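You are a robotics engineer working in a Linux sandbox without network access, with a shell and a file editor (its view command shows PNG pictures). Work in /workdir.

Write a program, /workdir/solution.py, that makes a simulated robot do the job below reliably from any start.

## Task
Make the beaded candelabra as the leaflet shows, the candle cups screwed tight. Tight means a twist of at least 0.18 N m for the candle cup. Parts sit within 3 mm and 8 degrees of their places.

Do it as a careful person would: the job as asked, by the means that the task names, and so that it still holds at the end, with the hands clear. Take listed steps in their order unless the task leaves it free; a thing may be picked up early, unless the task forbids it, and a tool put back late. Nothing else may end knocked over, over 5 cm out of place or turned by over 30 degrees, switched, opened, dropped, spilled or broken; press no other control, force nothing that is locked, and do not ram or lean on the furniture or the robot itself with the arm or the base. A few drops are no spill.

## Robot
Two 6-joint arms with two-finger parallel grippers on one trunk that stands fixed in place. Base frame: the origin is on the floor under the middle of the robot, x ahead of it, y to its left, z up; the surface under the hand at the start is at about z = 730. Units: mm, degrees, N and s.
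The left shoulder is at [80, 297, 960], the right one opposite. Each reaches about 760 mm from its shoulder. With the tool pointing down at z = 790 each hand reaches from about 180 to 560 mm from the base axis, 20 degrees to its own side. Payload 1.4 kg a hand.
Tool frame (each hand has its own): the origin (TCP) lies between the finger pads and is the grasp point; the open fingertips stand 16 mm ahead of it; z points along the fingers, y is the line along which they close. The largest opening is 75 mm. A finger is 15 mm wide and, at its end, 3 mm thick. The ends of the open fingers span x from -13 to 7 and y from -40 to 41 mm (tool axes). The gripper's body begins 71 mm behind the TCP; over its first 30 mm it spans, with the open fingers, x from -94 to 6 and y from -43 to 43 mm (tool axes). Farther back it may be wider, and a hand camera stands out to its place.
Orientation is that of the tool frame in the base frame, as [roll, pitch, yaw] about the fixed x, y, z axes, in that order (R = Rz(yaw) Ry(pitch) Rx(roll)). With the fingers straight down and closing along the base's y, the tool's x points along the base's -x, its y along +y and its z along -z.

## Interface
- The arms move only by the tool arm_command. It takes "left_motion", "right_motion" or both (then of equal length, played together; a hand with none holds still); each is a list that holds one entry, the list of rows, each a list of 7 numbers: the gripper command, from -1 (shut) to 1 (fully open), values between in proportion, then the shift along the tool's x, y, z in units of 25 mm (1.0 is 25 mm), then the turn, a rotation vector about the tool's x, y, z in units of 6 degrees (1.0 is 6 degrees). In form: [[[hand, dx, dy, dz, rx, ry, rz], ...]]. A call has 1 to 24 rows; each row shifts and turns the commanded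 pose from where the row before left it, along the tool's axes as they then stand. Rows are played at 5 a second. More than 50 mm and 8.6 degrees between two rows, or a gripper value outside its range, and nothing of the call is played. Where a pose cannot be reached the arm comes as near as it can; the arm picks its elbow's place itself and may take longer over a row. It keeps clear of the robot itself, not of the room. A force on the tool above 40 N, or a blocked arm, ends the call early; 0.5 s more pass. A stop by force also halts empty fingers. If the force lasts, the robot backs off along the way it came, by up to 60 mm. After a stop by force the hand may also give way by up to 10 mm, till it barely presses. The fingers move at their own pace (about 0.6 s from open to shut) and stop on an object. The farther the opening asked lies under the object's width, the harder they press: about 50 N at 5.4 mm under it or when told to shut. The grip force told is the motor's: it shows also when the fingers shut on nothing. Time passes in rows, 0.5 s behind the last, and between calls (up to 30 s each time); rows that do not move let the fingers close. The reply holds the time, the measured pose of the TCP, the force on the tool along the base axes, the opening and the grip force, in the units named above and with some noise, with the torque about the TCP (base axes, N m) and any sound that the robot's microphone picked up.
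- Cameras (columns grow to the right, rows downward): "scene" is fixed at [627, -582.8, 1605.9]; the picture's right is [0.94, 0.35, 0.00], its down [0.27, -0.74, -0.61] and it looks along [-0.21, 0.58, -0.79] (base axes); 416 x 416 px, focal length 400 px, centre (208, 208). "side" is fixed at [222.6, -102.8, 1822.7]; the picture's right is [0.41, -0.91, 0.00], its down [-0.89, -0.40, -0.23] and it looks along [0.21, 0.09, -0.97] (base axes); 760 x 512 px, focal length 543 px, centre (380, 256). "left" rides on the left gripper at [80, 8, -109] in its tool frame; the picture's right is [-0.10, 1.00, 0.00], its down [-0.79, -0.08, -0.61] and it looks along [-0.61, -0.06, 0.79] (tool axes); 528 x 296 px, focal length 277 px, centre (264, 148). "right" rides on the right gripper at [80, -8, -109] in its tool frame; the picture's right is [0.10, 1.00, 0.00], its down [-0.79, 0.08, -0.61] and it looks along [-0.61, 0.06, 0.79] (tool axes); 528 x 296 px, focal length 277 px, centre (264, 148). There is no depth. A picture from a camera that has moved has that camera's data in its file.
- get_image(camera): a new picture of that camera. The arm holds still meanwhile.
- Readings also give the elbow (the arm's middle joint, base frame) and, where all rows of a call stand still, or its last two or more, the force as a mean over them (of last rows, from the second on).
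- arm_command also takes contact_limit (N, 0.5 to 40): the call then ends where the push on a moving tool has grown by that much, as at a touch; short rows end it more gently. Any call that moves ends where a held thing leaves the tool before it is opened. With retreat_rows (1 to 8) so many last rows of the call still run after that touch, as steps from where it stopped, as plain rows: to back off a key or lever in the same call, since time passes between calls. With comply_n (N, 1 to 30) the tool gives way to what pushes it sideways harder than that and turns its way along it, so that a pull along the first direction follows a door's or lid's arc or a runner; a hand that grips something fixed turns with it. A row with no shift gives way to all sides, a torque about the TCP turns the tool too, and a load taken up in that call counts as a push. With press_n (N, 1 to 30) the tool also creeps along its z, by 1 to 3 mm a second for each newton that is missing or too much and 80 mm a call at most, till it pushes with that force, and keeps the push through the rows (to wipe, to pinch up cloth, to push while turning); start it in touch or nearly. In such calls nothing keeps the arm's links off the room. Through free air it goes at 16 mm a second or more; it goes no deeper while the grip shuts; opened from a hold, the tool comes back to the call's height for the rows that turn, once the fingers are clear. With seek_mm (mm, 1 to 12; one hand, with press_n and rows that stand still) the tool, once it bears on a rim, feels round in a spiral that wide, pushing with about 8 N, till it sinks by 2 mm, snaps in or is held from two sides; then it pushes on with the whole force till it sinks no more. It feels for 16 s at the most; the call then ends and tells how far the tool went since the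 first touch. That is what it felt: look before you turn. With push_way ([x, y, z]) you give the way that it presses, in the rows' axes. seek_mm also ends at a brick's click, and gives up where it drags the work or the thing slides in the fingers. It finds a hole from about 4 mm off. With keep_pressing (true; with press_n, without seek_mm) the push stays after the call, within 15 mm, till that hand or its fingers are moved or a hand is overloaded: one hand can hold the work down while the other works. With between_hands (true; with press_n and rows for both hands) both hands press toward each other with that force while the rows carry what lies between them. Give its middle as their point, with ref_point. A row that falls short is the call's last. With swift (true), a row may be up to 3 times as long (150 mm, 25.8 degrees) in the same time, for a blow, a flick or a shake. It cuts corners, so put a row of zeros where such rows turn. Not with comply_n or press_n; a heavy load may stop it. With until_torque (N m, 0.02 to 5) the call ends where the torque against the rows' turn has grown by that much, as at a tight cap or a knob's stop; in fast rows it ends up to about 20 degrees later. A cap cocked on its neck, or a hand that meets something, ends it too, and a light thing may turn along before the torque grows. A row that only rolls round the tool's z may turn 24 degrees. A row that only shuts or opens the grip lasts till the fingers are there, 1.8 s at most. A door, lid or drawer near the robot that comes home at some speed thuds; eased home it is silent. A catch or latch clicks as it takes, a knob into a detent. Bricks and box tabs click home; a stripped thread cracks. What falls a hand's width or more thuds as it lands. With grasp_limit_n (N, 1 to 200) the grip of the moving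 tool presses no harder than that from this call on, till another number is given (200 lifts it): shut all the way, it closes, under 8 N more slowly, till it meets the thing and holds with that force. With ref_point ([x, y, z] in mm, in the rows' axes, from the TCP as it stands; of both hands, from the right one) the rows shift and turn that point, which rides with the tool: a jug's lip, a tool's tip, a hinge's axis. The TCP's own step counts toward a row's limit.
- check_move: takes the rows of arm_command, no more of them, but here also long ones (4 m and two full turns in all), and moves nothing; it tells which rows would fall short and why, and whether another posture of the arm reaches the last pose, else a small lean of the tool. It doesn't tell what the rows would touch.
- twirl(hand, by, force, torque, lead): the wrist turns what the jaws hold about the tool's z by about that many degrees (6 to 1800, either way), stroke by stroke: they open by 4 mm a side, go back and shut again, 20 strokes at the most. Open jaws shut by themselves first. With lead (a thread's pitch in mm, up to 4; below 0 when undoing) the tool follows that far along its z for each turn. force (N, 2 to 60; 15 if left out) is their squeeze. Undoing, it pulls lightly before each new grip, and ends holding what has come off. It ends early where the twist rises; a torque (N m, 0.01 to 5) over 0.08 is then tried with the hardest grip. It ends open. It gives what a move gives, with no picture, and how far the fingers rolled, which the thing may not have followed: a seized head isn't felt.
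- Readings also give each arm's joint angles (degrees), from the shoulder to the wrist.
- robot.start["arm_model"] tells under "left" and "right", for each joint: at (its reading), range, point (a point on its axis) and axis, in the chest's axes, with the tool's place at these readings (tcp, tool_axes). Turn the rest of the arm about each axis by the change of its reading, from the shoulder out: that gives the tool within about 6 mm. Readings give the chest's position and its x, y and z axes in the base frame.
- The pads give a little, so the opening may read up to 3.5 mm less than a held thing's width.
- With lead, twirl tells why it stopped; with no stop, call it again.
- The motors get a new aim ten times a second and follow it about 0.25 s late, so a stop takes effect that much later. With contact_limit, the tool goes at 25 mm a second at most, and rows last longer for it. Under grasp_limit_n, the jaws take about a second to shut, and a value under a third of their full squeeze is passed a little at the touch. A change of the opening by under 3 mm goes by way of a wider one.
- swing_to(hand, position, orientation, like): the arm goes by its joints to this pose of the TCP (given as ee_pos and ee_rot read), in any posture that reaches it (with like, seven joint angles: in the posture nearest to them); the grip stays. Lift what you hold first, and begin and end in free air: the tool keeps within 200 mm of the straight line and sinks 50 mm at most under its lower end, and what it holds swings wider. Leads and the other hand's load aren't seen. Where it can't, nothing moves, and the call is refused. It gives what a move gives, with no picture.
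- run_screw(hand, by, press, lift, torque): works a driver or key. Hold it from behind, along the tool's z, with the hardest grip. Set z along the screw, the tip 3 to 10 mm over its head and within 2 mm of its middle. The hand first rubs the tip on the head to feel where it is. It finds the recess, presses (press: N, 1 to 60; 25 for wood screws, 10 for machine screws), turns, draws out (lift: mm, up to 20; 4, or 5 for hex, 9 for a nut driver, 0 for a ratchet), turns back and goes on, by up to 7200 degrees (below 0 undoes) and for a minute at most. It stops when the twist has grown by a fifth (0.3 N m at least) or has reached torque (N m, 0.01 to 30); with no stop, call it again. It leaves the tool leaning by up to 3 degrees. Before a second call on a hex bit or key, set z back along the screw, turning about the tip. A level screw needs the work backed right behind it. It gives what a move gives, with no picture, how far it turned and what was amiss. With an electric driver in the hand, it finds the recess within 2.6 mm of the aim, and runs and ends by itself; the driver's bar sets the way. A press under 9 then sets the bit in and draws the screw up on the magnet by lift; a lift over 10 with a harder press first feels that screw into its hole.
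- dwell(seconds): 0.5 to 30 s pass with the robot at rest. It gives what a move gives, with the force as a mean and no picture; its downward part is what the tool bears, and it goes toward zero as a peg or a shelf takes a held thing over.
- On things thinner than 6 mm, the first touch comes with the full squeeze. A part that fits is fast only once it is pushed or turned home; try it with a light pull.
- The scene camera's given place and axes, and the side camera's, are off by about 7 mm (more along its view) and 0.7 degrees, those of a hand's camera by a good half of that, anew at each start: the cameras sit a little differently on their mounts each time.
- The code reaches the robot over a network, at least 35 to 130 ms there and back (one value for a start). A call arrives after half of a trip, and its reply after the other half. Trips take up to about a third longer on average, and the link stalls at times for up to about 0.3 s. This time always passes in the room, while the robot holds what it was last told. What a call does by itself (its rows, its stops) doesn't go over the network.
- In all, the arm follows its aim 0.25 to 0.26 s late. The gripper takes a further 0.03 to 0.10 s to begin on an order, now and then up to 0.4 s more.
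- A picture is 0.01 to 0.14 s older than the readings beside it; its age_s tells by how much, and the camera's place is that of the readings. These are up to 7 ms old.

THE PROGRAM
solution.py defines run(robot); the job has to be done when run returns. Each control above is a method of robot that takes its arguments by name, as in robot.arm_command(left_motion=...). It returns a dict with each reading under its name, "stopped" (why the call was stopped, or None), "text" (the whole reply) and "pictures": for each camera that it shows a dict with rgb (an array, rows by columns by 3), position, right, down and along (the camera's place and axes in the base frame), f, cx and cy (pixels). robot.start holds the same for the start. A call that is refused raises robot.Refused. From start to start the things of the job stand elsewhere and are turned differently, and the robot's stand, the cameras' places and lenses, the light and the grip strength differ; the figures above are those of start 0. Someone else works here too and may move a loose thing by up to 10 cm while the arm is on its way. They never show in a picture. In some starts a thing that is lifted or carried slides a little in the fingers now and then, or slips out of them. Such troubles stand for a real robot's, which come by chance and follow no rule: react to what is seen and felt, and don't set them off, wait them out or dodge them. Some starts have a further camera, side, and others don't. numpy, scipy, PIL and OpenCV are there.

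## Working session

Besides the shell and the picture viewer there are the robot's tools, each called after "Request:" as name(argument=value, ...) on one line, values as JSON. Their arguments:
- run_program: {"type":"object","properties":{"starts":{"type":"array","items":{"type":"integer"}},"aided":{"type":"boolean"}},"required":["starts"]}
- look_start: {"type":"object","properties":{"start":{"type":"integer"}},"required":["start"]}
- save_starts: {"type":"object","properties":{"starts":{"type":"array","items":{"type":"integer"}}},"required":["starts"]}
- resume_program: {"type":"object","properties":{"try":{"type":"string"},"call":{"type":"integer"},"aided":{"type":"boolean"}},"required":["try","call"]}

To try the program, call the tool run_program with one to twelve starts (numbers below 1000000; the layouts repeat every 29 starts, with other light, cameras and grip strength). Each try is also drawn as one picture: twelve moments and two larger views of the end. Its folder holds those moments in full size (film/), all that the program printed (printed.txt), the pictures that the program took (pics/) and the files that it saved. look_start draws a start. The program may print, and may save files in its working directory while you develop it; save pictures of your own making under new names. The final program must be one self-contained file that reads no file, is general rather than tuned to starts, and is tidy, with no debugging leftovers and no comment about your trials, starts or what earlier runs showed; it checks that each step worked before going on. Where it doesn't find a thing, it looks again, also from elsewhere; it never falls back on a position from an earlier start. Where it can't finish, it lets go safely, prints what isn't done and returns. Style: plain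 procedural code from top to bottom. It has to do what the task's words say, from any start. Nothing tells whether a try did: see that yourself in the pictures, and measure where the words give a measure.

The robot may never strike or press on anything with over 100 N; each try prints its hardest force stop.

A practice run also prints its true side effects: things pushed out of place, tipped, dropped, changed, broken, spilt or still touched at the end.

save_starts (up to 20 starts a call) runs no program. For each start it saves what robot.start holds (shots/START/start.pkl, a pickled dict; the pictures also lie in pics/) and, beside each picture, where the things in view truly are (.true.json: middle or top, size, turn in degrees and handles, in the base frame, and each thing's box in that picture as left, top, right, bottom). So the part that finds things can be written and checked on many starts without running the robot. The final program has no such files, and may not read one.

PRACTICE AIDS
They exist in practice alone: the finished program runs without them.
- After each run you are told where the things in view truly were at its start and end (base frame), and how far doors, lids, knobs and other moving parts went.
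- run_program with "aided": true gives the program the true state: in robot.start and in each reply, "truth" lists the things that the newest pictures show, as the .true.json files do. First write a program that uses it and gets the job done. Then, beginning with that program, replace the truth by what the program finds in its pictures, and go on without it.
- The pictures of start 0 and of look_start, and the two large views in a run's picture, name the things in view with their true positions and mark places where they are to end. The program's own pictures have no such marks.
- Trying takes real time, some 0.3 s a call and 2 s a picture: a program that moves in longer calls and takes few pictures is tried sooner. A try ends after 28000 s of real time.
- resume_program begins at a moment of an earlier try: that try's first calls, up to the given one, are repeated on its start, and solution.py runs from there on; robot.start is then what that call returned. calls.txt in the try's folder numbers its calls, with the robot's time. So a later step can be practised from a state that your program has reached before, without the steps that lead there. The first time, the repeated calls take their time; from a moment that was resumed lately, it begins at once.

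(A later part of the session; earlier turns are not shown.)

```bash
cd /workdir; ls; ls dev runs; wc -l dev/*.py; cat dev/arm.py dev/mov.py
```

```text
dev
pics
runs
shots
solution.py
start0
dev:
arm.py
cal.py
cal0.py
cal1.py
cal2.py
cal3.py
cal4.py
colstat.py
common.py
crops.py
e1.py
e2.py
e3.py
fing.py
geo.py
geo2.py
kin.py
known.py
lib0.py
mov.py
mx.py
off.py
pnp0.py
reach.py
refit.py
rep.py
sheet.py
show.py
sv.py
t1.py
t2.py
vis.py
vis0.py
xlib.py

runs:
003_start3
004_start0
005_start31
005_start9
006_start10
006_start13
006_start17
006_start22
006_start34
006_start9
007_start10
007_start34
007_start9
008_start10
008_start34
009_start1
009_start11
009_start15
009_start16
009_start18
009_start21
009_start27
009_start3
009_start31
009_start36
009_start5
009_start6
  136 dev/arm.py
  217 dev/cal.py
   53 dev/cal0.py
   22 dev/cal1.py
   48 dev/cal2.py
   66 dev/cal3.py
   16 dev/cal4.py
   38 dev/colstat.py
   10 dev/common.py
   20 dev/crops.py
   44 dev/e1.py
   43 dev/e2.py
   10 dev/e3.py
   15 dev/fing.py
   29 dev/geo.py
   36 dev/geo2.py
   27 dev/kin.py
    1 dev/known.py
   71 dev/lib0.py
   52 dev/mov.py
   11 dev/mx.py
   22 dev/off.py
   19 dev/pnp0.py
   34 dev/reach.py
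   15 dev/refit.py
   18 dev/rep.py
    6 dev/sheet.py
   11 dev/show.py
   12 dev/sv.py
   16 dev/t1.py
   16 dev/t2.py
  283 dev/vis.py
   66 dev/vis0.py
   27 dev/xlib.py
 1510 total
import itertools
from types import SimpleNamespace

import cv2
import numpy as np
from scipy.optimize import least_squares
from scipy.spatial.transform import Rotation

UP = np.array([0.0, 0.0, 1.0])

# ---------------------------------------------------------------- arm model

FLANGE = np.array([[0.0, 0, 1], [0, 1, 0], [-1, 0, 0]])
WRIST_TO_TCP = np.array([44.0, 0, 166.3])
# Expected size of each error of an arm: joint zeros, place and lean of its foot,
# joint gains, sag, and the place and turn of its camera.
SPREAD = np.array([0.7, 0.7, 0.8, 4, 2.5, 3] + [1.5] * 3 + [0.5] * 2 + [0.4] * 6 + [0.8] * 3 + [4] * 3 + [0.4] * 3)
USUAL = np.zeros(len(SPREAD))


def turn(vector):
    """Rotation matrix (or matrices) of a rotation vector in degrees."""
    return Rotation.from_rotvec(vector, degrees=True).as_matrix()


def about(axis, angle):
    return turn(np.multiply.outer(angle, np.eye(3)[axis]))


def angle_of(R):
    return Rotation.from_matrix(R).as_rotvec(degrees=True)


def attitude(heading, tilt):
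    """Tool axes with level jaws, the fingers leaning from straight down toward heading."""
    return about(2, heading) @ about(1, -tilt) @ np.diag([-1.0, 1, -1])


def forward(arm, q):
    """Nominal pose of the TCP for joint angles q (one set or many)."""
    q = np.moveaxis(q, -1, 0)
    R = about(2, q[0])
    p = arm.shoulder + R @ [20, 0, 0]
    for angle, link in ((q[1], [0, 0, 264]), (q[2] - 90, [245, 0, 60]), (q[3], [74, 0, 0])):
        R = R @ about(1, angle)
        p = p + R @ link
    R = R @ about(2, q[4]) @ about(0, q[5]) @ FLANGE
    return p + R @ WRIST_TO_TCP, R


def inverse(arm, p, R):
    """Nominal joint angles for a pose; a pose too far away gives the stretched arm."""
    w = p - arm.shoulder - R @ WRIST_TO_TCP
    swing = np.arctan2(w[1], w[0])
    M = about(2, -np.degrees(swing)) @ R
    yaw, pitch = np.arcsin(M[1, 2]), np.arctan2(-M[2, 2], M[0, 2])
    N = (about(1, np.degrees(pitch)) @ about(2, np.degrees(yaw))).T @ M
    u, v = np.hypot(w[0], w[1]) - 20 - 74 * np.cos(pitch), w[2] + 74 * np.sin(pitch)
    upper, fore = 264, np.hypot(245, 60)
    bend = np.arccos(np.clip((u * u + v * v - upper ** 2 - fore ** 2) / (2 * upper * fore), -1, 1))
    lift = np.arctan2(u, v) - np.arctan2(fore * np.sin(bend), upper + fore * np.cos(bend))
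    elbow = bend + np.arctan2(60, 245)
    return np.degrees([swing, lift, elbow, pitch - lift - elbow + np.pi / 2, yaw, np.arctan2(N[1, 0], -N[2, 0])])


def true_joints(q, errors):
    level = np.radians(np.cumsum(q[..., 1:4], -1) - [0, 90, 90])
    hand = np.cos(level[..., 2])
    fore = np.cos(level[..., 1] - 0.24) + 0.3 * hand
    q = q + errors[:6] + errors[11:17] * (q - [0, 25, 85, 50, 0, 0]) / 50
    q[..., 1:4] += errors[17:20] * np.stack([np.sin(level[..., 0]) + 0.7 * fore - 1, fore - 1, hand - 0.3], -1)
    return q


def true_pose(arm, q, errors):
    """Where the tool truly is when its joints read q."""
    lean = turn([errors[9], errors[10], 0])
    p, R = forward(arm, true_joints(q, errors))
    middle = forward(arm, true_joints(arm.middle, errors))[0]
    return (p - middle) @ lean.T + forward(arm, arm.middle)[0] + errors[6:9], lean @ R


def camera_pose(arm, q, errors):
    p, R = true_pose(arm, q, errors)
    return p + R @ (arm.mount[0] + errors[20:23]), R @ arm.mount[1] @ turn(errors[23:26])


def joints_for(arm, p, R):
    """Joint readings at which the tool truly has this pose, or None if it is out of reach."""
    q = inverse(arm, p, R)
    goal = (p, R)
    for _ in range(8):
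        reached = true_pose(arm, q, arm.errors)
        if np.linalg.norm(reached[0] - p) < 0.1 and np.abs(reached[1] - R).max() < 0.001:
            t = true_joints(q, arm.errors)
            fits = all(low < min(a, b) and max(a, b) < high for a, b, (low, high) in zip(q, t, LIMITS))
            return q if fits else None
        goal = forward(arm, q)
        q = inverse(arm, goal[0] + p - reached[0], R @ reached[1].T @ goal[1])
    return None


LIMITS = [(-100, 100), (-20, 110), (20, 170), (-80, 84), (-80, 80), (-114, 114)]


def reading(reply, name):
    return (np.array(reply[name + "_ee_pos"]),
            Rotation.from_euler("xyz", reply[name + "_ee_rot"], degrees=True).as_matrix())


def given_camera(picture):
    axes = np.array([picture["right"], picture["down"], picture["along"]]).T
    return np.array(picture["position"]), Rotation.from_matrix(axes).as_matrix()


def make_arm(robot, name):
    side = 1 if name == "left" else -1
    p, R = reading(robot.start, name)
    place, axes = given_camera(robot.start["pictures"][name])
    arm = SimpleNamespace(robot=robot, name=name, side=side, shoulder=np.array([60.0, 300 * side, 960]),
                          mount=(R.T @ (place - p), R.T @ axes), errors=USUAL,
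                          aim=(p, R), grip=1.0, reply=robot.start)
    arm.middle = inverse(arm, np.array([420.0, 280 * side, 850]), attitude(0, 0))
    return arm


def joints_now(arm):
    return inverse(arm, *reading(arm.reply, arm.name))


def pose_now(arm):
    return true_pose(arm, joints_now(arm), arm.errors)


def pose_aimed(arm):
    return true_pose(arm, inverse(arm, *arm.aim), arm.errors)


# ---------------------------------------------------------------- moving

def play(arm, poses, **options):
    """Send the hand through nominal poses, one a row. Tells why it stopped early, else None."""
    for first in range(0, len(poses), 24):
        path = [arm.aim] + poses[first:first + 24]
        rows = [[float(value) for value in (arm.grip, *R0.T @ (p1 - p0) / 25, *angle_of(R0.T @ R1) / 6)]
                for (p0, R0), (p1, R1) in zip(path, path[1:])]
        arm.reply = arm.robot.arm_command(**{arm.name + "_motion": [rows]}, **options)
        stop = arm.reply["stopped"] or ("out of reach" if "out of reach" in arm.reply["text"] else None)
        arm.aim = path[-1]
        if stop:
            arm.aim = reading(arm.reply, arm.name)
            if "on the row's line" in stop:
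                arm.aim = nearest_on(path, arm.aim)
            return stop
    return None


def nearest_on(path, pose):
    """The pose along a path of poses that lies nearest to the given one."""
    steps = [(p0 + (p1 - p0) * s, R0 @ turn(angle_of(R0.T @ R1) * s))
             for (p0, R0), (p1, R1) in zip(path, path[1:]) for s in np.linspace(0, 1, 21)]
    return min(steps, key=lambda step: np.sum((step[0] - pose[0]) ** 2) + 1e4 * np.sum((step[1] - pose[1]) ** 2))


def swing(arm, q, pace=40, **options):
    """Move by the joints to the readings q."""
    start = inverse(arm, *arm.aim)
    for count in itertools.count(1):
        p, R = forward(arm, np.linspace(start, q, count + 1))
        spins = angle_of(np.swapaxes(R[:-1], 1, 2) @ R[1:])
        if np.linalg.norm(np.diff(p, axis=0), axis=1).max() < pace and np.linalg.norm(spins, axis=1).max() < 8:
            return play(arm, list(zip(p[1:], R[1:])), **options)


def line(arm, p, R=None, pace=20, rest=0, **options):
    """Move the TCP in a straight line to a true pose."""
    p0, R0 = pose_aimed(arm)
    spin = np.zeros(3) if R is None else angle_of(R @ R0.T)
    count = int(max(np.linalg.norm(p - p0) / pace, np.linalg.norm(spin) / 7)) + 1
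    path = [joints_for(arm, p0 + (p - p0) * s, turn(spin * s) @ R0) for s in np.arange(1, count + 1) / count]
    if any(q is None for q in path):
        return "out of reach"
    return play(arm, [forward(arm, q) for q in path + path[-1:] * rest], **options)


def set_grip(arm, opening, rows=1, **options):
    arm.grip = np.clip(opening / 37.5 - 1, -1, 1)
    return play(arm, [arm.aim] * rows, **options)
```

```bash
cd /workdir; cat dev/vis.py dev/sv.py
```

```text
# ---------------------------------------------------------------- shapes

def ball(radius, height):
    return [(np.sqrt(radius ** 2 - z ** 2), z) for z in np.linspace(-height / 2, height / 2, 9)]


def shape(colour, *solids, marks=None):
    """A thing of revolution: convex solids of (radius, height) rings, and circles on its face."""
    top = max(z for solid in solids for _, z in solid)
    return SimpleNamespace(colour=colour, solids=solids, half=top, marks=[(3.7, top)] if marks is None else marks,
                           radius=max(r for solid in solids for r, _ in solid))


SHAPES = {
    "blue": shape("blue", ball(13, 21)),
    "green": shape("green", ball(16, 26)),
    "red": shape("red", [(8, -10), (13, -3), (13, 3), (8, 10)]),
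    "orange": shape("orange", [(8.7, -12), (10, -7), (10, 7), (8.7, 12)]),
    "white": shape("white", [(10.5, -6), (12, -3.5), (12, 3.5), (10.5, 6)]),
    "dish": shape("brass", [(22.5, -5), (22.5, 5)], marks=[(21, 5), (3.7, -2.5)]),
    "cup": shape("brass", [(7, -18), (7, -6)], [(11, -7), (13.5, -5), (13.5, 18)], marks=[(11.3, 18)]),
    "collar": shape("brass", [(13.5, -1.5), (13.5, 1.5)], marks=[]),
}
CIRCLE = np.array([[np.cos(a), np.sin(a), 0] for a in np.linspace(0, 2 * np.pi, 48, endpoint=False)])
# One finger and its slide in the tool frame; y counts outward from the pad.
FINGER = np.array([[6, 0, 15], [6, 2, 15], [-5, 0, 15], [6, 7, -10], [6, 24, -56], [6, 24, -70], [6, 0, -70],
                   [-42, 0, -34], [-60, 0, -38], [-60, 24, -70]], float)
SLIDE = np.array(list(itertools.product((7, -70), (-36, 24), (-64, -85))), float)


def frame_of(axis):
    """A rotation that takes the vertical to this axis."""
    across = np.cross(UP, axis)
    size = np.linalg.norm(across)
    return turn((across / size if size > 1e-9 else np.array([1.0, 0, 0])) * np.degrees(np.arctan2(size, axis[2])))


def project(camera, points):
    local = (points - camera[0]) @ camera[1]
    return local[..., :2] / np.maximum(local[..., 2:], 1) * FOCAL + PRINCIPAL


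def on_level(camera, pixel, height):
    way = np.append((pixel - PRINCIPAL) / FOCAL, 1) @ camera[1].T
    return camera[0] + way * (height - camera[0][2]) / min(way[2], -0.05)


FOCAL, PRINCIPAL = 277.0, np.array([263.5, 147.5])


def along_polygon(corners, count):
    """Evenly spaced points on an open polygon, and its direction at them."""
    length = np.append(0, np.cumsum(np.linalg.norm(np.diff(corners, axis=0), axis=1)))
    at = np.linspace(0, length[-1], 2 * count + 1)
    points = np.stack([np.interp(at, length, column) for column in corners.T], -1)
    return points[1::2], points[2::2] - points[:-1:2]


def inside_hull(hull, pixels, margin):
    sides = np.roll(hull, -1, 0) - hull
    outward = sides[:, ::-1] * [1, -1] / (np.linalg.norm(sides, axis=1, keepdims=True) + 1e-9)
    return (np.einsum("pkd,kd->pk", pixels[:, None] - hull, outward) < -margin).all(1)


def outline(camera, kind, centre, axis=UP):
    """Points and directions of a thing's silhouette, then the same for the marks on its face."""
    form = SHAPES[kind]
    if form.colour != "brass" and axis @ (camera[0] - centre) < 0:
        axis = -axis
    ring = CIRCLE @ frame_of(axis).T
    hulls = []
    for solid in form.solids:
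        cloud = np.concatenate([centre + r * ring + z * axis for r, z in solid])
        hulls.append(cloud[cv2.convexHull(project(camera, cloud).astype(np.float32), returnPoints=False)[:, 0]])
    pieces = []
    for hull in hulls:
        points, ways = along_polygon(np.vstack([hull, hull[:1]]), 48)
        shown = np.ones(len(points), bool)
        for other in hulls:
            if other is not hull:
                shown &= ~inside_hull(project(camera, other), project(camera, points), -0.5)
        pieces.append((points[shown], ways[shown]))
    marks = [(np.zeros((0, 3)), np.zeros((0, 3)))]
    for r, z in form.marks:
        sight = camera[0] - centre - z * axis
        if sight @ axis / np.linalg.norm(sight) > (0.15 if z > 0 else 0.45):
            marks.append(along_polygon(centre + z * axis + r * np.vstack([ring, ring[:1]]), 16))
    return [np.concatenate(column) for column in zip(*pieces)], [np.concatenate(column) for column in zip(*marks)]


# ---------------------------------------------------------------- pictures

def hand_camera(arm):
    """The hand's camera in its tool frame."""
    return arm.mount[0] + arm.errors[20:23], arm.mount[1] @ turn(arm.errors[23:26])


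def finger_points(points, opening, side):
    return (points + [0, opening / 2, 0]) * [1, side, 1]


def settle_view(view):
    """Bring a view's camera and the mask of the gripper up to the arm's newest calibration."""
    arm = view.arm
    view.camera = camera_pose(arm, view.q, arm.errors)
    view.tool = true_pose(arm, view.q, arm.errors)
    view.gripper = np.zeros(view.rgb.shape[:2], np.uint8)
    for side, solid in itertools.product((1, -1), (FINGER, SLIDE)):
        corners = project(hand_camera(arm), finger_points(solid, view.opening, side))
        cv2.fillConvexPoly(view.gripper, cv2.convexHull(np.round(corners).astype(np.int32)), 1)
    view.free = 1 - cv2.dilate(view.gripper, np.ones((3, 3))).astype(np.float32)


def slopes_of(image):
    """Products of a picture's colour gradients, from which the slope in any direction follows."""
    contrast = (image - 0.5 * image.mean(2, keepdims=True)) / np.median(image[:110])
    dx, dy = (cv2.Scharr(contrast, cv2.CV_32F, *order) / 32 for order in ((1, 0), (0, 1)))
    return np.dstack([(dx * dx).sum(2), (dx * dy).sum(2), (dy * dy).sum(2)])


def make_view(arm, picture, opening):
    place, axes = given_camera(picture)
    R = axes @ arm.mount[1].T
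    view = SimpleNamespace(arm=arm, q=inverse(arm, place - R @ arm.mount[0], R), rgb=picture["rgb"], opening=opening)
    settle_view(view)
    smooth = cv2.GaussianBlur(view.rgb.astype(np.float32), (0, 0), 0.7)
    log = np.log(smooth + 8)
    tone = np.dstack([log[..., 0] - log[..., 1], log[..., 1] - log[..., 2], log.mean(2)])
    grey = tone[cv2.erode(view.gripper, np.ones((9, 9))) > 0]
    view.tone = tone - np.median(grey[grey[:, 2] < np.percentile(grey[:, 2], 75)], 0)
    view.slopes = slopes_of(smooth)
    return view


def take_view(arm):
    picture = arm.robot.get_image(camera=arm.name)["pictures"][arm.name]
    return make_view(arm, picture, arm.reply[arm.name + "_width"])


def likeness(tone, colour):
    """From 0 to 1, how well tones (log red/green, log green/blue, log brightness) fit a colour."""
    a, b, light = np.moveaxis(tone, -1, 0)
    margins = {
        "blue": lambda: [(-a - b - 0.3) / 0.2, (-b - 0.15) / 0.15],
        "green": lambda: [(-a - 0.2) / 0.15, (b - 0.05) / 0.15],
        "red": lambda: [(a - 0.33) / 0.2, (0.3 * a - b) / 0.15],
        "orange": lambda: [(a - 0.28) / 0.12, (b - 0.38) / 0.15, (2.6 * a - 0.05 - b) / 0.2, (b - 0.6 * a) / 0.15],
        "white": lambda: [(0.06 - b) / 0.08, (b + 0.12) / 0.1, (light - 0.6) / 0.3],
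        "brass": lambda: [(b - 2.2 * a - 0.1) / 0.2, (a + 0.1) / 0.1, (b - 0.2) / 0.15],
        "slate": lambda: [(0.03 - b) / 0.06, (b + 0.25) / 0.1, (0.9 - light) / 0.2],
    }[colour]()
    return np.clip(0.5 + np.min(margins, 0), 0, 1)


def sample(image, pixels):
    flat = pixels.reshape(len(pixels), -1, 2).astype(np.float32)
    return cv2.remap(image, flat, None, cv2.INTER_LINEAR).reshape(pixels.shape[:-1] + image.shape[2:])


def drawn(camera, points, ways):
    """Pixels of edge points and the edge's normals there."""
    pixels = project(camera, points)
    along = project(camera, points + 0.01 * ways) - pixels
    return pixels, along[:, ::-1] * [1, -1] / (np.linalg.norm(along, axis=1, keepdims=True) + 1e-12)


def edge_strength(view, pixels, normals):
    """Slope of the picture across and along edges with these normals; pixels is (edge, place, 2)."""
    xx, xy, yy = np.moveaxis(sample(view.slopes, pixels), -1, 0)
    nx, ny = normals[:, :1], normals[:, 1:]
    across = np.maximum(xx * nx * nx + 2 * xy * nx * ny + yy * ny * ny, 0)
    return np.sqrt(across), np.sqrt(np.maximum(xx + yy - across, 0))


def edge_score(view, pixels, normals, seen=1.0):
    across, along = edge_strength(view, pixels, normals)
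    weight = seen * np.ones_like(across)
    return (weight * (across - along) / (across + along + 0.02)).sum(0) / (weight.sum(0) + 2)


def shifts_within(reach):
    steps = np.arange(-np.ceil(reach), np.ceil(reach) + 1)
    grid = np.stack(np.meshgrid(steps, steps), -1).reshape(-1, 2)
    return grid[np.linalg.norm(grid, axis=1) <= reach + 0.5]


def match(view, kind, centre, axis=UP, reach=4):
    """Best score of a thing within reach pixels of a place, and its shift; None if it can't be seen there."""
    middle = project(view.camera, centre)
    if (centre - view.camera[0]) @ view.camera[1][:, 2] < 60 or (np.abs(middle - PRINCIPAL) > PRINCIPAL).any():
        return None
    edge, marks = outline(view.camera, kind, centre, axis)
    pixels, normals = drawn(view.camera, *edge)
    shifts = shifts_within(reach)
    seen = sample(view.free, pixels[:, None] + shifts)
    if seen.mean() < 0.6:
        return None
    score = edge_score(view, pixels[:, None] + shifts, normals, seen)
    if len(marks[0]):
        spots, across = drawn(view.camera, *marks)
        spots = spots[:, None] + shifts
        score = 0.75 * score + 0.25 * edge_score(view, spots, across, sample(view.free, spots))
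    size = np.linalg.norm(pixels - middle, axis=1).mean()
    for sign, band in ((0.3, pixels - 0.2 * size * normals), (0.2, (pixels + middle) / 2),
                       (-0.5, pixels + (2 + 0.1 * size) * normals)):
        spots = band[::2, None] + shifts
        seen = sample(view.free, spots)
        score += sign * (seen * likeness(sample(view.tone, spots), SHAPES[kind].colour)).sum(0) / (seen.sum(0) + 1)
    best = np.argmax(score)
    return score[best], shifts[best]


def edge_offsets(view, pixels, normals, reach=2.5):
    """How far along its normal each edge point truly lies, and how much that can be trusted."""
    steps = np.arange(-reach, reach + 0.01, 0.25)
    across, along = edge_strength(view, pixels[:, None] + steps[:, None] * normals[:, None], normals)
    strength = np.maximum(across - 0.7 * along, 0)
    peak = np.argmax(strength * np.exp(-(steps / reach) ** 2), 1)
    top = strength[np.arange(len(peak)), peak]
    weight = np.maximum(strength - 0.6 * top[:, None], 0) * (np.abs(steps - steps[peak][:, None]) < 1.6)
    return (weight * steps).sum(1) / (weight.sum(1) + 1e-9), top / (top + 0.03)


def fit_edges(view, points, ways, motions, spread, masked=True):
    """Least-squares amounts of some motions (each a shift per point) that lay edge points on the picture's edges.
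    Also gives the information matrix of the picture about those amounts."""
    amounts, prior = np.zeros(len(motions)), np.diag(1 / np.square(spread))
    for reach in (3, 2, 2):
        moved = points + np.tensordot(amounts, motions, 1)
        pixels, normals = drawn(view.camera, moved, ways)
        slope = np.einsum("mpd,pd->pm", project(view.camera, moved + 0.1 * motions) - pixels, normals) / 0.1
        offsets, trust = edge_offsets(view, pixels, normals, reach)
        if masked:
            trust *= sample(view.free, pixels[:, None])[:, 0]
        step = np.zeros(len(motions))
        for scale in (3, 1, 0.6, 0.6):
            weight = trust / (1 + ((offsets - slope @ step) / scale) ** 2)
            information = slope.T * weight @ slope
            step = np.linalg.solve(information + prior, slope.T @ (weight * offsets) - prior @ amounts)
        amounts += step
    return amounts, information


def shifted(view, centre, shift):
    """The place at the same depth that shows this many pixels away."""
    depth = (centre - view.camera[0]) @ view.camera[1][:, 2]
    return centre + view.camera[1][:, :2] @ shift * depth / FOCAL


def sighting(view, kind, centre, axis=UP, reach=4):
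    """A thing as one view shows it near a place: score, middle, and the information about that middle."""
    found = match(view, kind, centre, axis, reach)
    if found is None:
        return None
    centre = shifted(view, centre, found[1])
    points, ways = outline(view.camera, kind, centre, axis)[0]
    step, information = fit_edges(view, points, ways, np.eye(3)[:, None] + 0 * points, [15, 15, 15])
    return SimpleNamespace(view=view, kind=kind, score=found[0], centre=centre + step, information=information,
                           pixel=project(view.camera, centre + step))


def from_above(views, colour, height, step=3.0):
    """The table as these views show it from above: its grid, and the likeness to a colour on it."""
    grid = np.stack(np.meshgrid(np.arange(220, 850, step), np.arange(-580, 580, step), [height], indexing="ij"), -1)[:, :, 0]
    total, weight = np.zeros(grid.shape[:2], np.float32), np.full(grid.shape[:2], 1e-3, np.float32)
    for view in views:
        pixels = project(view.camera, grid)
        distance = np.linalg.norm(grid - view.camera[0], axis=-1)
        seen = sample(view.free, pixels) * np.minimum(250 / distance, 1.3) ** 4 * (distance < 520)
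        total += seen * likeness(sample(view.tone, pixels), colour)
        weight += seen
    return grid, total / weight, weight


def guesses(views, kind, count):
    """The likeliest places of a kind of part, by colour alone."""
    form = SHAPES[kind]
    grid, colour, _ = from_above(views, form.colour, 735 + form.half)
    blob = cv2.GaussianBlur(colour, (0, 0), form.radius / 5) - cv2.GaussianBlur(colour, (0, 0), form.radius / 2)
    peaks = (blob == cv2.dilate(blob, np.ones((9, 9)))) & (blob > 0.06)
    return grid[peaks][np.argsort(-blob[peaks])[:count]]

# Looks over the table by the left hand (mirrored for the right): swing and reach
# from the shoulder, height, heading and tilt.
SURVEY = [(25, 250, 960, 18, 0), (20, 490, 950, 22, 22), (25, 520, 890, -38, 36), (0, 460, 945, -55, 24),
          (-20, 550, 955, -8, 36), (-44, 470, 950, -2, 26), (-32, 390, 960, -32, 6), (-28, 390, 870, -25, 34),
          (-12, 330, 880, 14, 20), (-45, 290, 950, -62, 0), (-15, 230, 950, -10, 0), (10, 300, 930, -60, 0)]
PARKED = (22, 290, 960, 22, 5)


def station(arm, swing_angle, reach, height, heading, tilt):
    p = about(2, swing_angle * arm.side) @ [reach, 0, height] + arm.shoulder * [1, 1, 0]
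    return joints_for(arm, p, attitude(heading * arm.side, tilt))
```

```bash
cd /workdir; cat dev/cal.py
```

```text
# ---------------------------------------------------------------- the map and the calibration

NEEDED = {"blue": 3, "green": 1, "red": 2, "orange": 3, "white": 3, "dish": 3, "cup": 3}
TABLE, TRAY_TOP, BASE_TOP, COLLAR_TOP = 730.0, 739.0, 757.0, 760.0
TRAY, BASE = np.array([136.0, 300]), np.array([37.0, 114])
ROD_SPACING, ROD_RADIUS = 78.0, 3.0
ROD_TIP = {-1: 831.5, 0: 897.5, 1: 831.5}
FINGERTIP = np.array([6.0, 1, 15])
FINGER_RIM = np.array([[6, 12.5, -28], [6, 7, -10], [6, 2, 15], [6, 0, 15], [-5, 0, 15], [-25, 0, -13]], float)


def on_base(base, points):
    """Points of the candelabra's own frame (heights as they are) in the base frame; base is x, y and yaw."""
    return np.asarray(points) @ about(2, base[2]).T + [base[0], base[1], 0]


def off_base(base, points):
    return (points - [base[0], base[1], 0]) @ about(2, base[2])


def rod_point(base, rod, height):
    return on_base(base, [0, rod * ROD_SPACING, height])


def ground(base, place):
    """Height of what lies under a place, and the distance to the nearest step in it."""
    local = np.abs(off_base(base, place)[:2])
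    tray, slab = (local - TRAY).max(), (local - BASE).max()
    return (BASE_TOP if slab < 0 else TRAY_TOP if tray < 0 else TABLE), min(abs(tray), abs(slab))


def find_fingertips(arm, views):
    """Pixels of the two open fingertips, which stand still while all behind them blurs."""
    still = np.mean([view.rgb for view in views], 0).astype(np.float32)
    view = SimpleNamespace(camera=hand_camera(arm), slopes=slopes_of(cv2.GaussianBlur(still, (0, 0), 0.7)))
    tips = []
    for side in (1, -1):
        points, ways = along_polygon(finger_points(FINGER_RIM, 75, side), 60)
        pixels, normals = drawn(view.camera, points, ways)
        tip = finger_points(FINGERTIP, 75, side)
        shifts = shifts_within(28)
        rough = shifts[np.argmax(edge_score(view, pixels[:, None] + shifts, normals))]
        move = shifted(view, tip, rough) - tip
        across = view.camera[1].T[:2]
        step = fit_edges(view, points + move, ways, across[:, None] + 0 * points, [3, 3], masked=False)[0]
        tips.append(project(view.camera, tip + move + step @ across))
    return np.array(tips)


def adjust(arms, marks, base=None):
    """Fit both arms' errors, the marks' places and the base to all sightings of the marks."""
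    seen = [(index, s) for index, mark in enumerate(marks) for s in mark.sightings]
    loose = np.array([mark.rod is None for mark in marks], bool)
    start = np.array([mark.centre for mark in marks]).reshape(-1, 3)
    slack = np.array([[100, 100, mark.slack] for mark in marks]).reshape(-1, 3)[loose]
    fixed = np.array([[0, mark.rod * ROD_SPACING, mark.centre[2]] for mark in marks if mark.rod is not None])
    tips = np.array([finger_points(FINGERTIP, 75, side) for side in (1, -1)])
    own = [[(index, s) for index, s in seen if s.view.arm is arm] for arm in arms]
    data = [(np.array([index for index, _ in rows], int), np.array([s.view.q for _, s in rows]).reshape(-1, 6),
             np.array([s.pixel for _, s in rows]).reshape(-1, 2)) for rows in own]
    count = len(SPREAD) * len(arms)

    def unpack(x):
        places = start.copy()
        places[loose] += x[count + 3:].reshape(-1, 3)
        if len(fixed):
            places[~loose] = on_base(base + x[count:count + 3], fixed)
        return x[:count].reshape(len(arms), -1) * SPREAD + USUAL, places

    def misfit(x):
        errors, places = unpack(x)
        pixels = []
        for arm, error, (index, q, pixel) in zip(arms, errors, data):
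            mount = (arm.mount[0] + error[20:23], arm.mount[1] @ turn(error[23:26]))
            pixels.append(2 * (project(mount, tips) - arm.tips))
            if len(index):
                p, R = camera_pose(arm, q, error)
                local = np.einsum("ni,nij->nj", places[index] - p, R)
                pixels.append(local[:, :2] / local[:, 2:] * FOCAL + PRINCIPAL - pixel)
        pixels = np.concatenate(pixels).ravel()
        return np.concatenate([pixels / (1 + pixels ** 2 / 2) ** 0.3, x[:count], x[count:count + 3] / 100,
                               (x[count + 3:].reshape(-1, 3) / slack).ravel()])

    first = np.concatenate([(arm.errors - USUAL) / SPREAD for arm in arms] + [np.zeros(3 + 3 * loose.sum())])
    x = least_squares(misfit, first, ftol=1e-4, max_nfev=25).x
    errors, places = unpack(x)
    for arm, error in zip(arms, errors):
        arm.errors = error
    for mark, place in zip(marks, places):
        mark.centre = place
    return None if base is None else base + x[count:count + 3]


def align_wrist(arm, sightings):
    """Search for the wrist's zeros at which this arm's views agree best on where the beads lie."""
    q = np.array([s.view.q for s in sightings])
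    ways = np.array([np.append((s.pixel - PRINCIPAL) / FOCAL, 1) for s in sightings])
    heights = np.array([735 + SHAPES[s.kind].half for s in sightings])
    pairs = np.array([[a.kind == b.kind and a.view is not b.view for a in sightings] for b in sightings])

    def agreement(errors):
        p, R = camera_pose(arm, q, errors)
        way = np.einsum("nij,nj->ni", R, ways)
        places = p + way * ((heights - p[:, 2]) / way[:, 2])[:, None]
        return (pairs / (1 + ((places[:, None] - places) ** 2).sum(-1) / 64)).sum()

    grid = itertools.product(range(-10, 11, 2), range(-6, 7, 2), range(-8, 9, 2))
    arm.errors = max((np.r_[arm.errors[:3], zeros, arm.errors[6:]] for zeros in grid), key=agreement)


def gather(sightings, gap):
    """Group sightings of one kind that point to the same place."""
    marks = []
    for s in sorted(sightings, key=lambda s: -s.information.trace()):
        place = on_level(s.view.camera, s.pixel, 735 + SHAPES[s.kind].half)
        near = [m for m in marks if m.kind == s.kind and np.linalg.norm(m.centre - place) < gap]
        if not near:
            marks.append(SimpleNamespace(kind=s.kind, centre=place, sightings=[s], slack=5, rod=None))
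        elif all(other.view is not s.view for other in near[0].sightings):
            near[0].sightings.append(s)
    return [mark for mark in marks if len(mark.sightings) > 1]


def fuse(sightings, guess, spread):
    """The place that several sightings and a guess agree on."""
    total = np.diag(1 / np.square(spread))
    pull = total @ guess
    for s in sightings:
        weight = np.linalg.inv(4 * np.linalg.inv(s.information + 1e-4 * np.eye(3)) + 0.5 * np.eye(3))
        total, pull = total + weight, pull + weight @ s.centre
    return np.linalg.solve(total, pull)


def examine(views, kind, guess, reach=12):
    """A part of this kind as the views show it within reach mm of a guess."""
    centre = guess
    for slack in (reach, 3):
        seen = [sighting(view, kind, centre, reach=slack * FOCAL / np.linalg.norm(centre - view.camera[0]))
                for view in views if np.linalg.norm(centre - view.camera[0]) < 520]
        seen = sorted((s for s in seen if s), key=lambda s: -s.score)
        if not seen:
            return None
        good = [s for s in seen if s.score > 0.7 * seen[0].score] or seen[:1]
        centre = fuse(good, guess, [50, 50, 6])
    score = np.mean([s.score for s in seen[:len(seen) // 2 + 1]])
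    return SimpleNamespace(kind=kind, centre=centre, sightings=good, score=score, slack=5, rod=None)


def find_base(views):
    """Place and yaw of the slate base, or None."""
    grid, slate, _ = from_above(views, "slate", BASE_TOP)
    brass = cv2.GaussianBlur(from_above(views, "brass", COLLAR_TOP)[1], (0, 0), 2)
    pad = np.mgrid[-48:49, -48:49].transpose(1, 2, 0) * 3.0
    best = (0, None)
    for yaw in range(-30, 31, 3):
        local = pad @ about(2, yaw)[:2, :2]
        rods = np.hypot(local[..., 0], np.abs(np.abs(local[..., 1]) - ROD_SPACING / 2) - ROD_SPACING / 2) < 7
        rods &= np.abs(np.abs(local[..., 1]) - ROD_SPACING / 2) > 20
        slab = (np.abs(local) < BASE).all(-1)
        score = cv2.filter2D(slate, -1, slab / slab.sum()) + cv2.filter2D(brass, -1, rods / rods.sum())
        if score.max() > best[0]:
            best = (score.max(), np.append(grid.reshape(-1, 3)[score.argmax(), :2], yaw))
    return best[1] if best[0] > 0.7 else None


def find_parts(views, base, wanted):
    """The loose parts of the wanted kinds that the views show, the surest first."""
    found = []
    for kind, count in wanted.items():
        for guess in guesses(views, kind, count + (10 if SHAPES[kind].colour == "brass" else 5)):
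            part = examine(views, kind, guess)
            if part and part.score > 0.4 and ground(base, part.centre)[0] < BASE_TOP:
                found.append(part)
    parts = []
    for part in sorted(found, key=lambda part: -part.score):
        apart = all(np.linalg.norm(part.centre - other.centre) > 20 for other in parts)
        if apart and sum(other.kind == part.kind for other in parts) < wanted[part.kind]:
            parts.append(part)
    return parts


def calibrate(arms, views):
    """Learn both arms' errors from their views of the table. Gives the base and the parts."""
    for arm in arms:
        arm.tips = find_fingertips(arm, [view for view in views if view.arm is arm])
    adjust(arms, [])
    beads = []
    for view in views:
        settle_view(view)
        for kind in ("blue", "green", "red", "orange"):
            seen = [sighting(view, kind, guess, reach=7) for guess in guesses([view], kind, 4)]
            beads += [s for s in seen if s and s.score > 0.6]
    for arm in arms:
        align_wrist(arm, [s for s in beads if s.view.arm is arm])
    for gap in (25, 15):
        for view in views:
            settle_view(view)
        adjust(arms, gather(beads, gap))
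    for view in views:
        settle_view(view)
    base = find_base(views)
    if base is None:
        return None, []
    parts = find_parts(views, base, NEEDED)
    for part in parts:
        height, step = ground(base, part.centre)
        if step > SHAPES[part.kind].radius + 5:
            part.centre[2], part.slack = height + SHAPES[part.kind].half, 0.5
    collars = [examine(views, "collar", rod_point(base, rod, COLLAR_TOP - 1.5)) for rod in (-1, 0, 1)]
    for rod, collar in zip((-1, 0, 1), collars):
        collar.rod, collar.centre[2] = rod, COLLAR_TOP - 1.5
    base = adjust(arms, parts + collars, base)
    for view in views:
        settle_view(view)
    return base, parts
```

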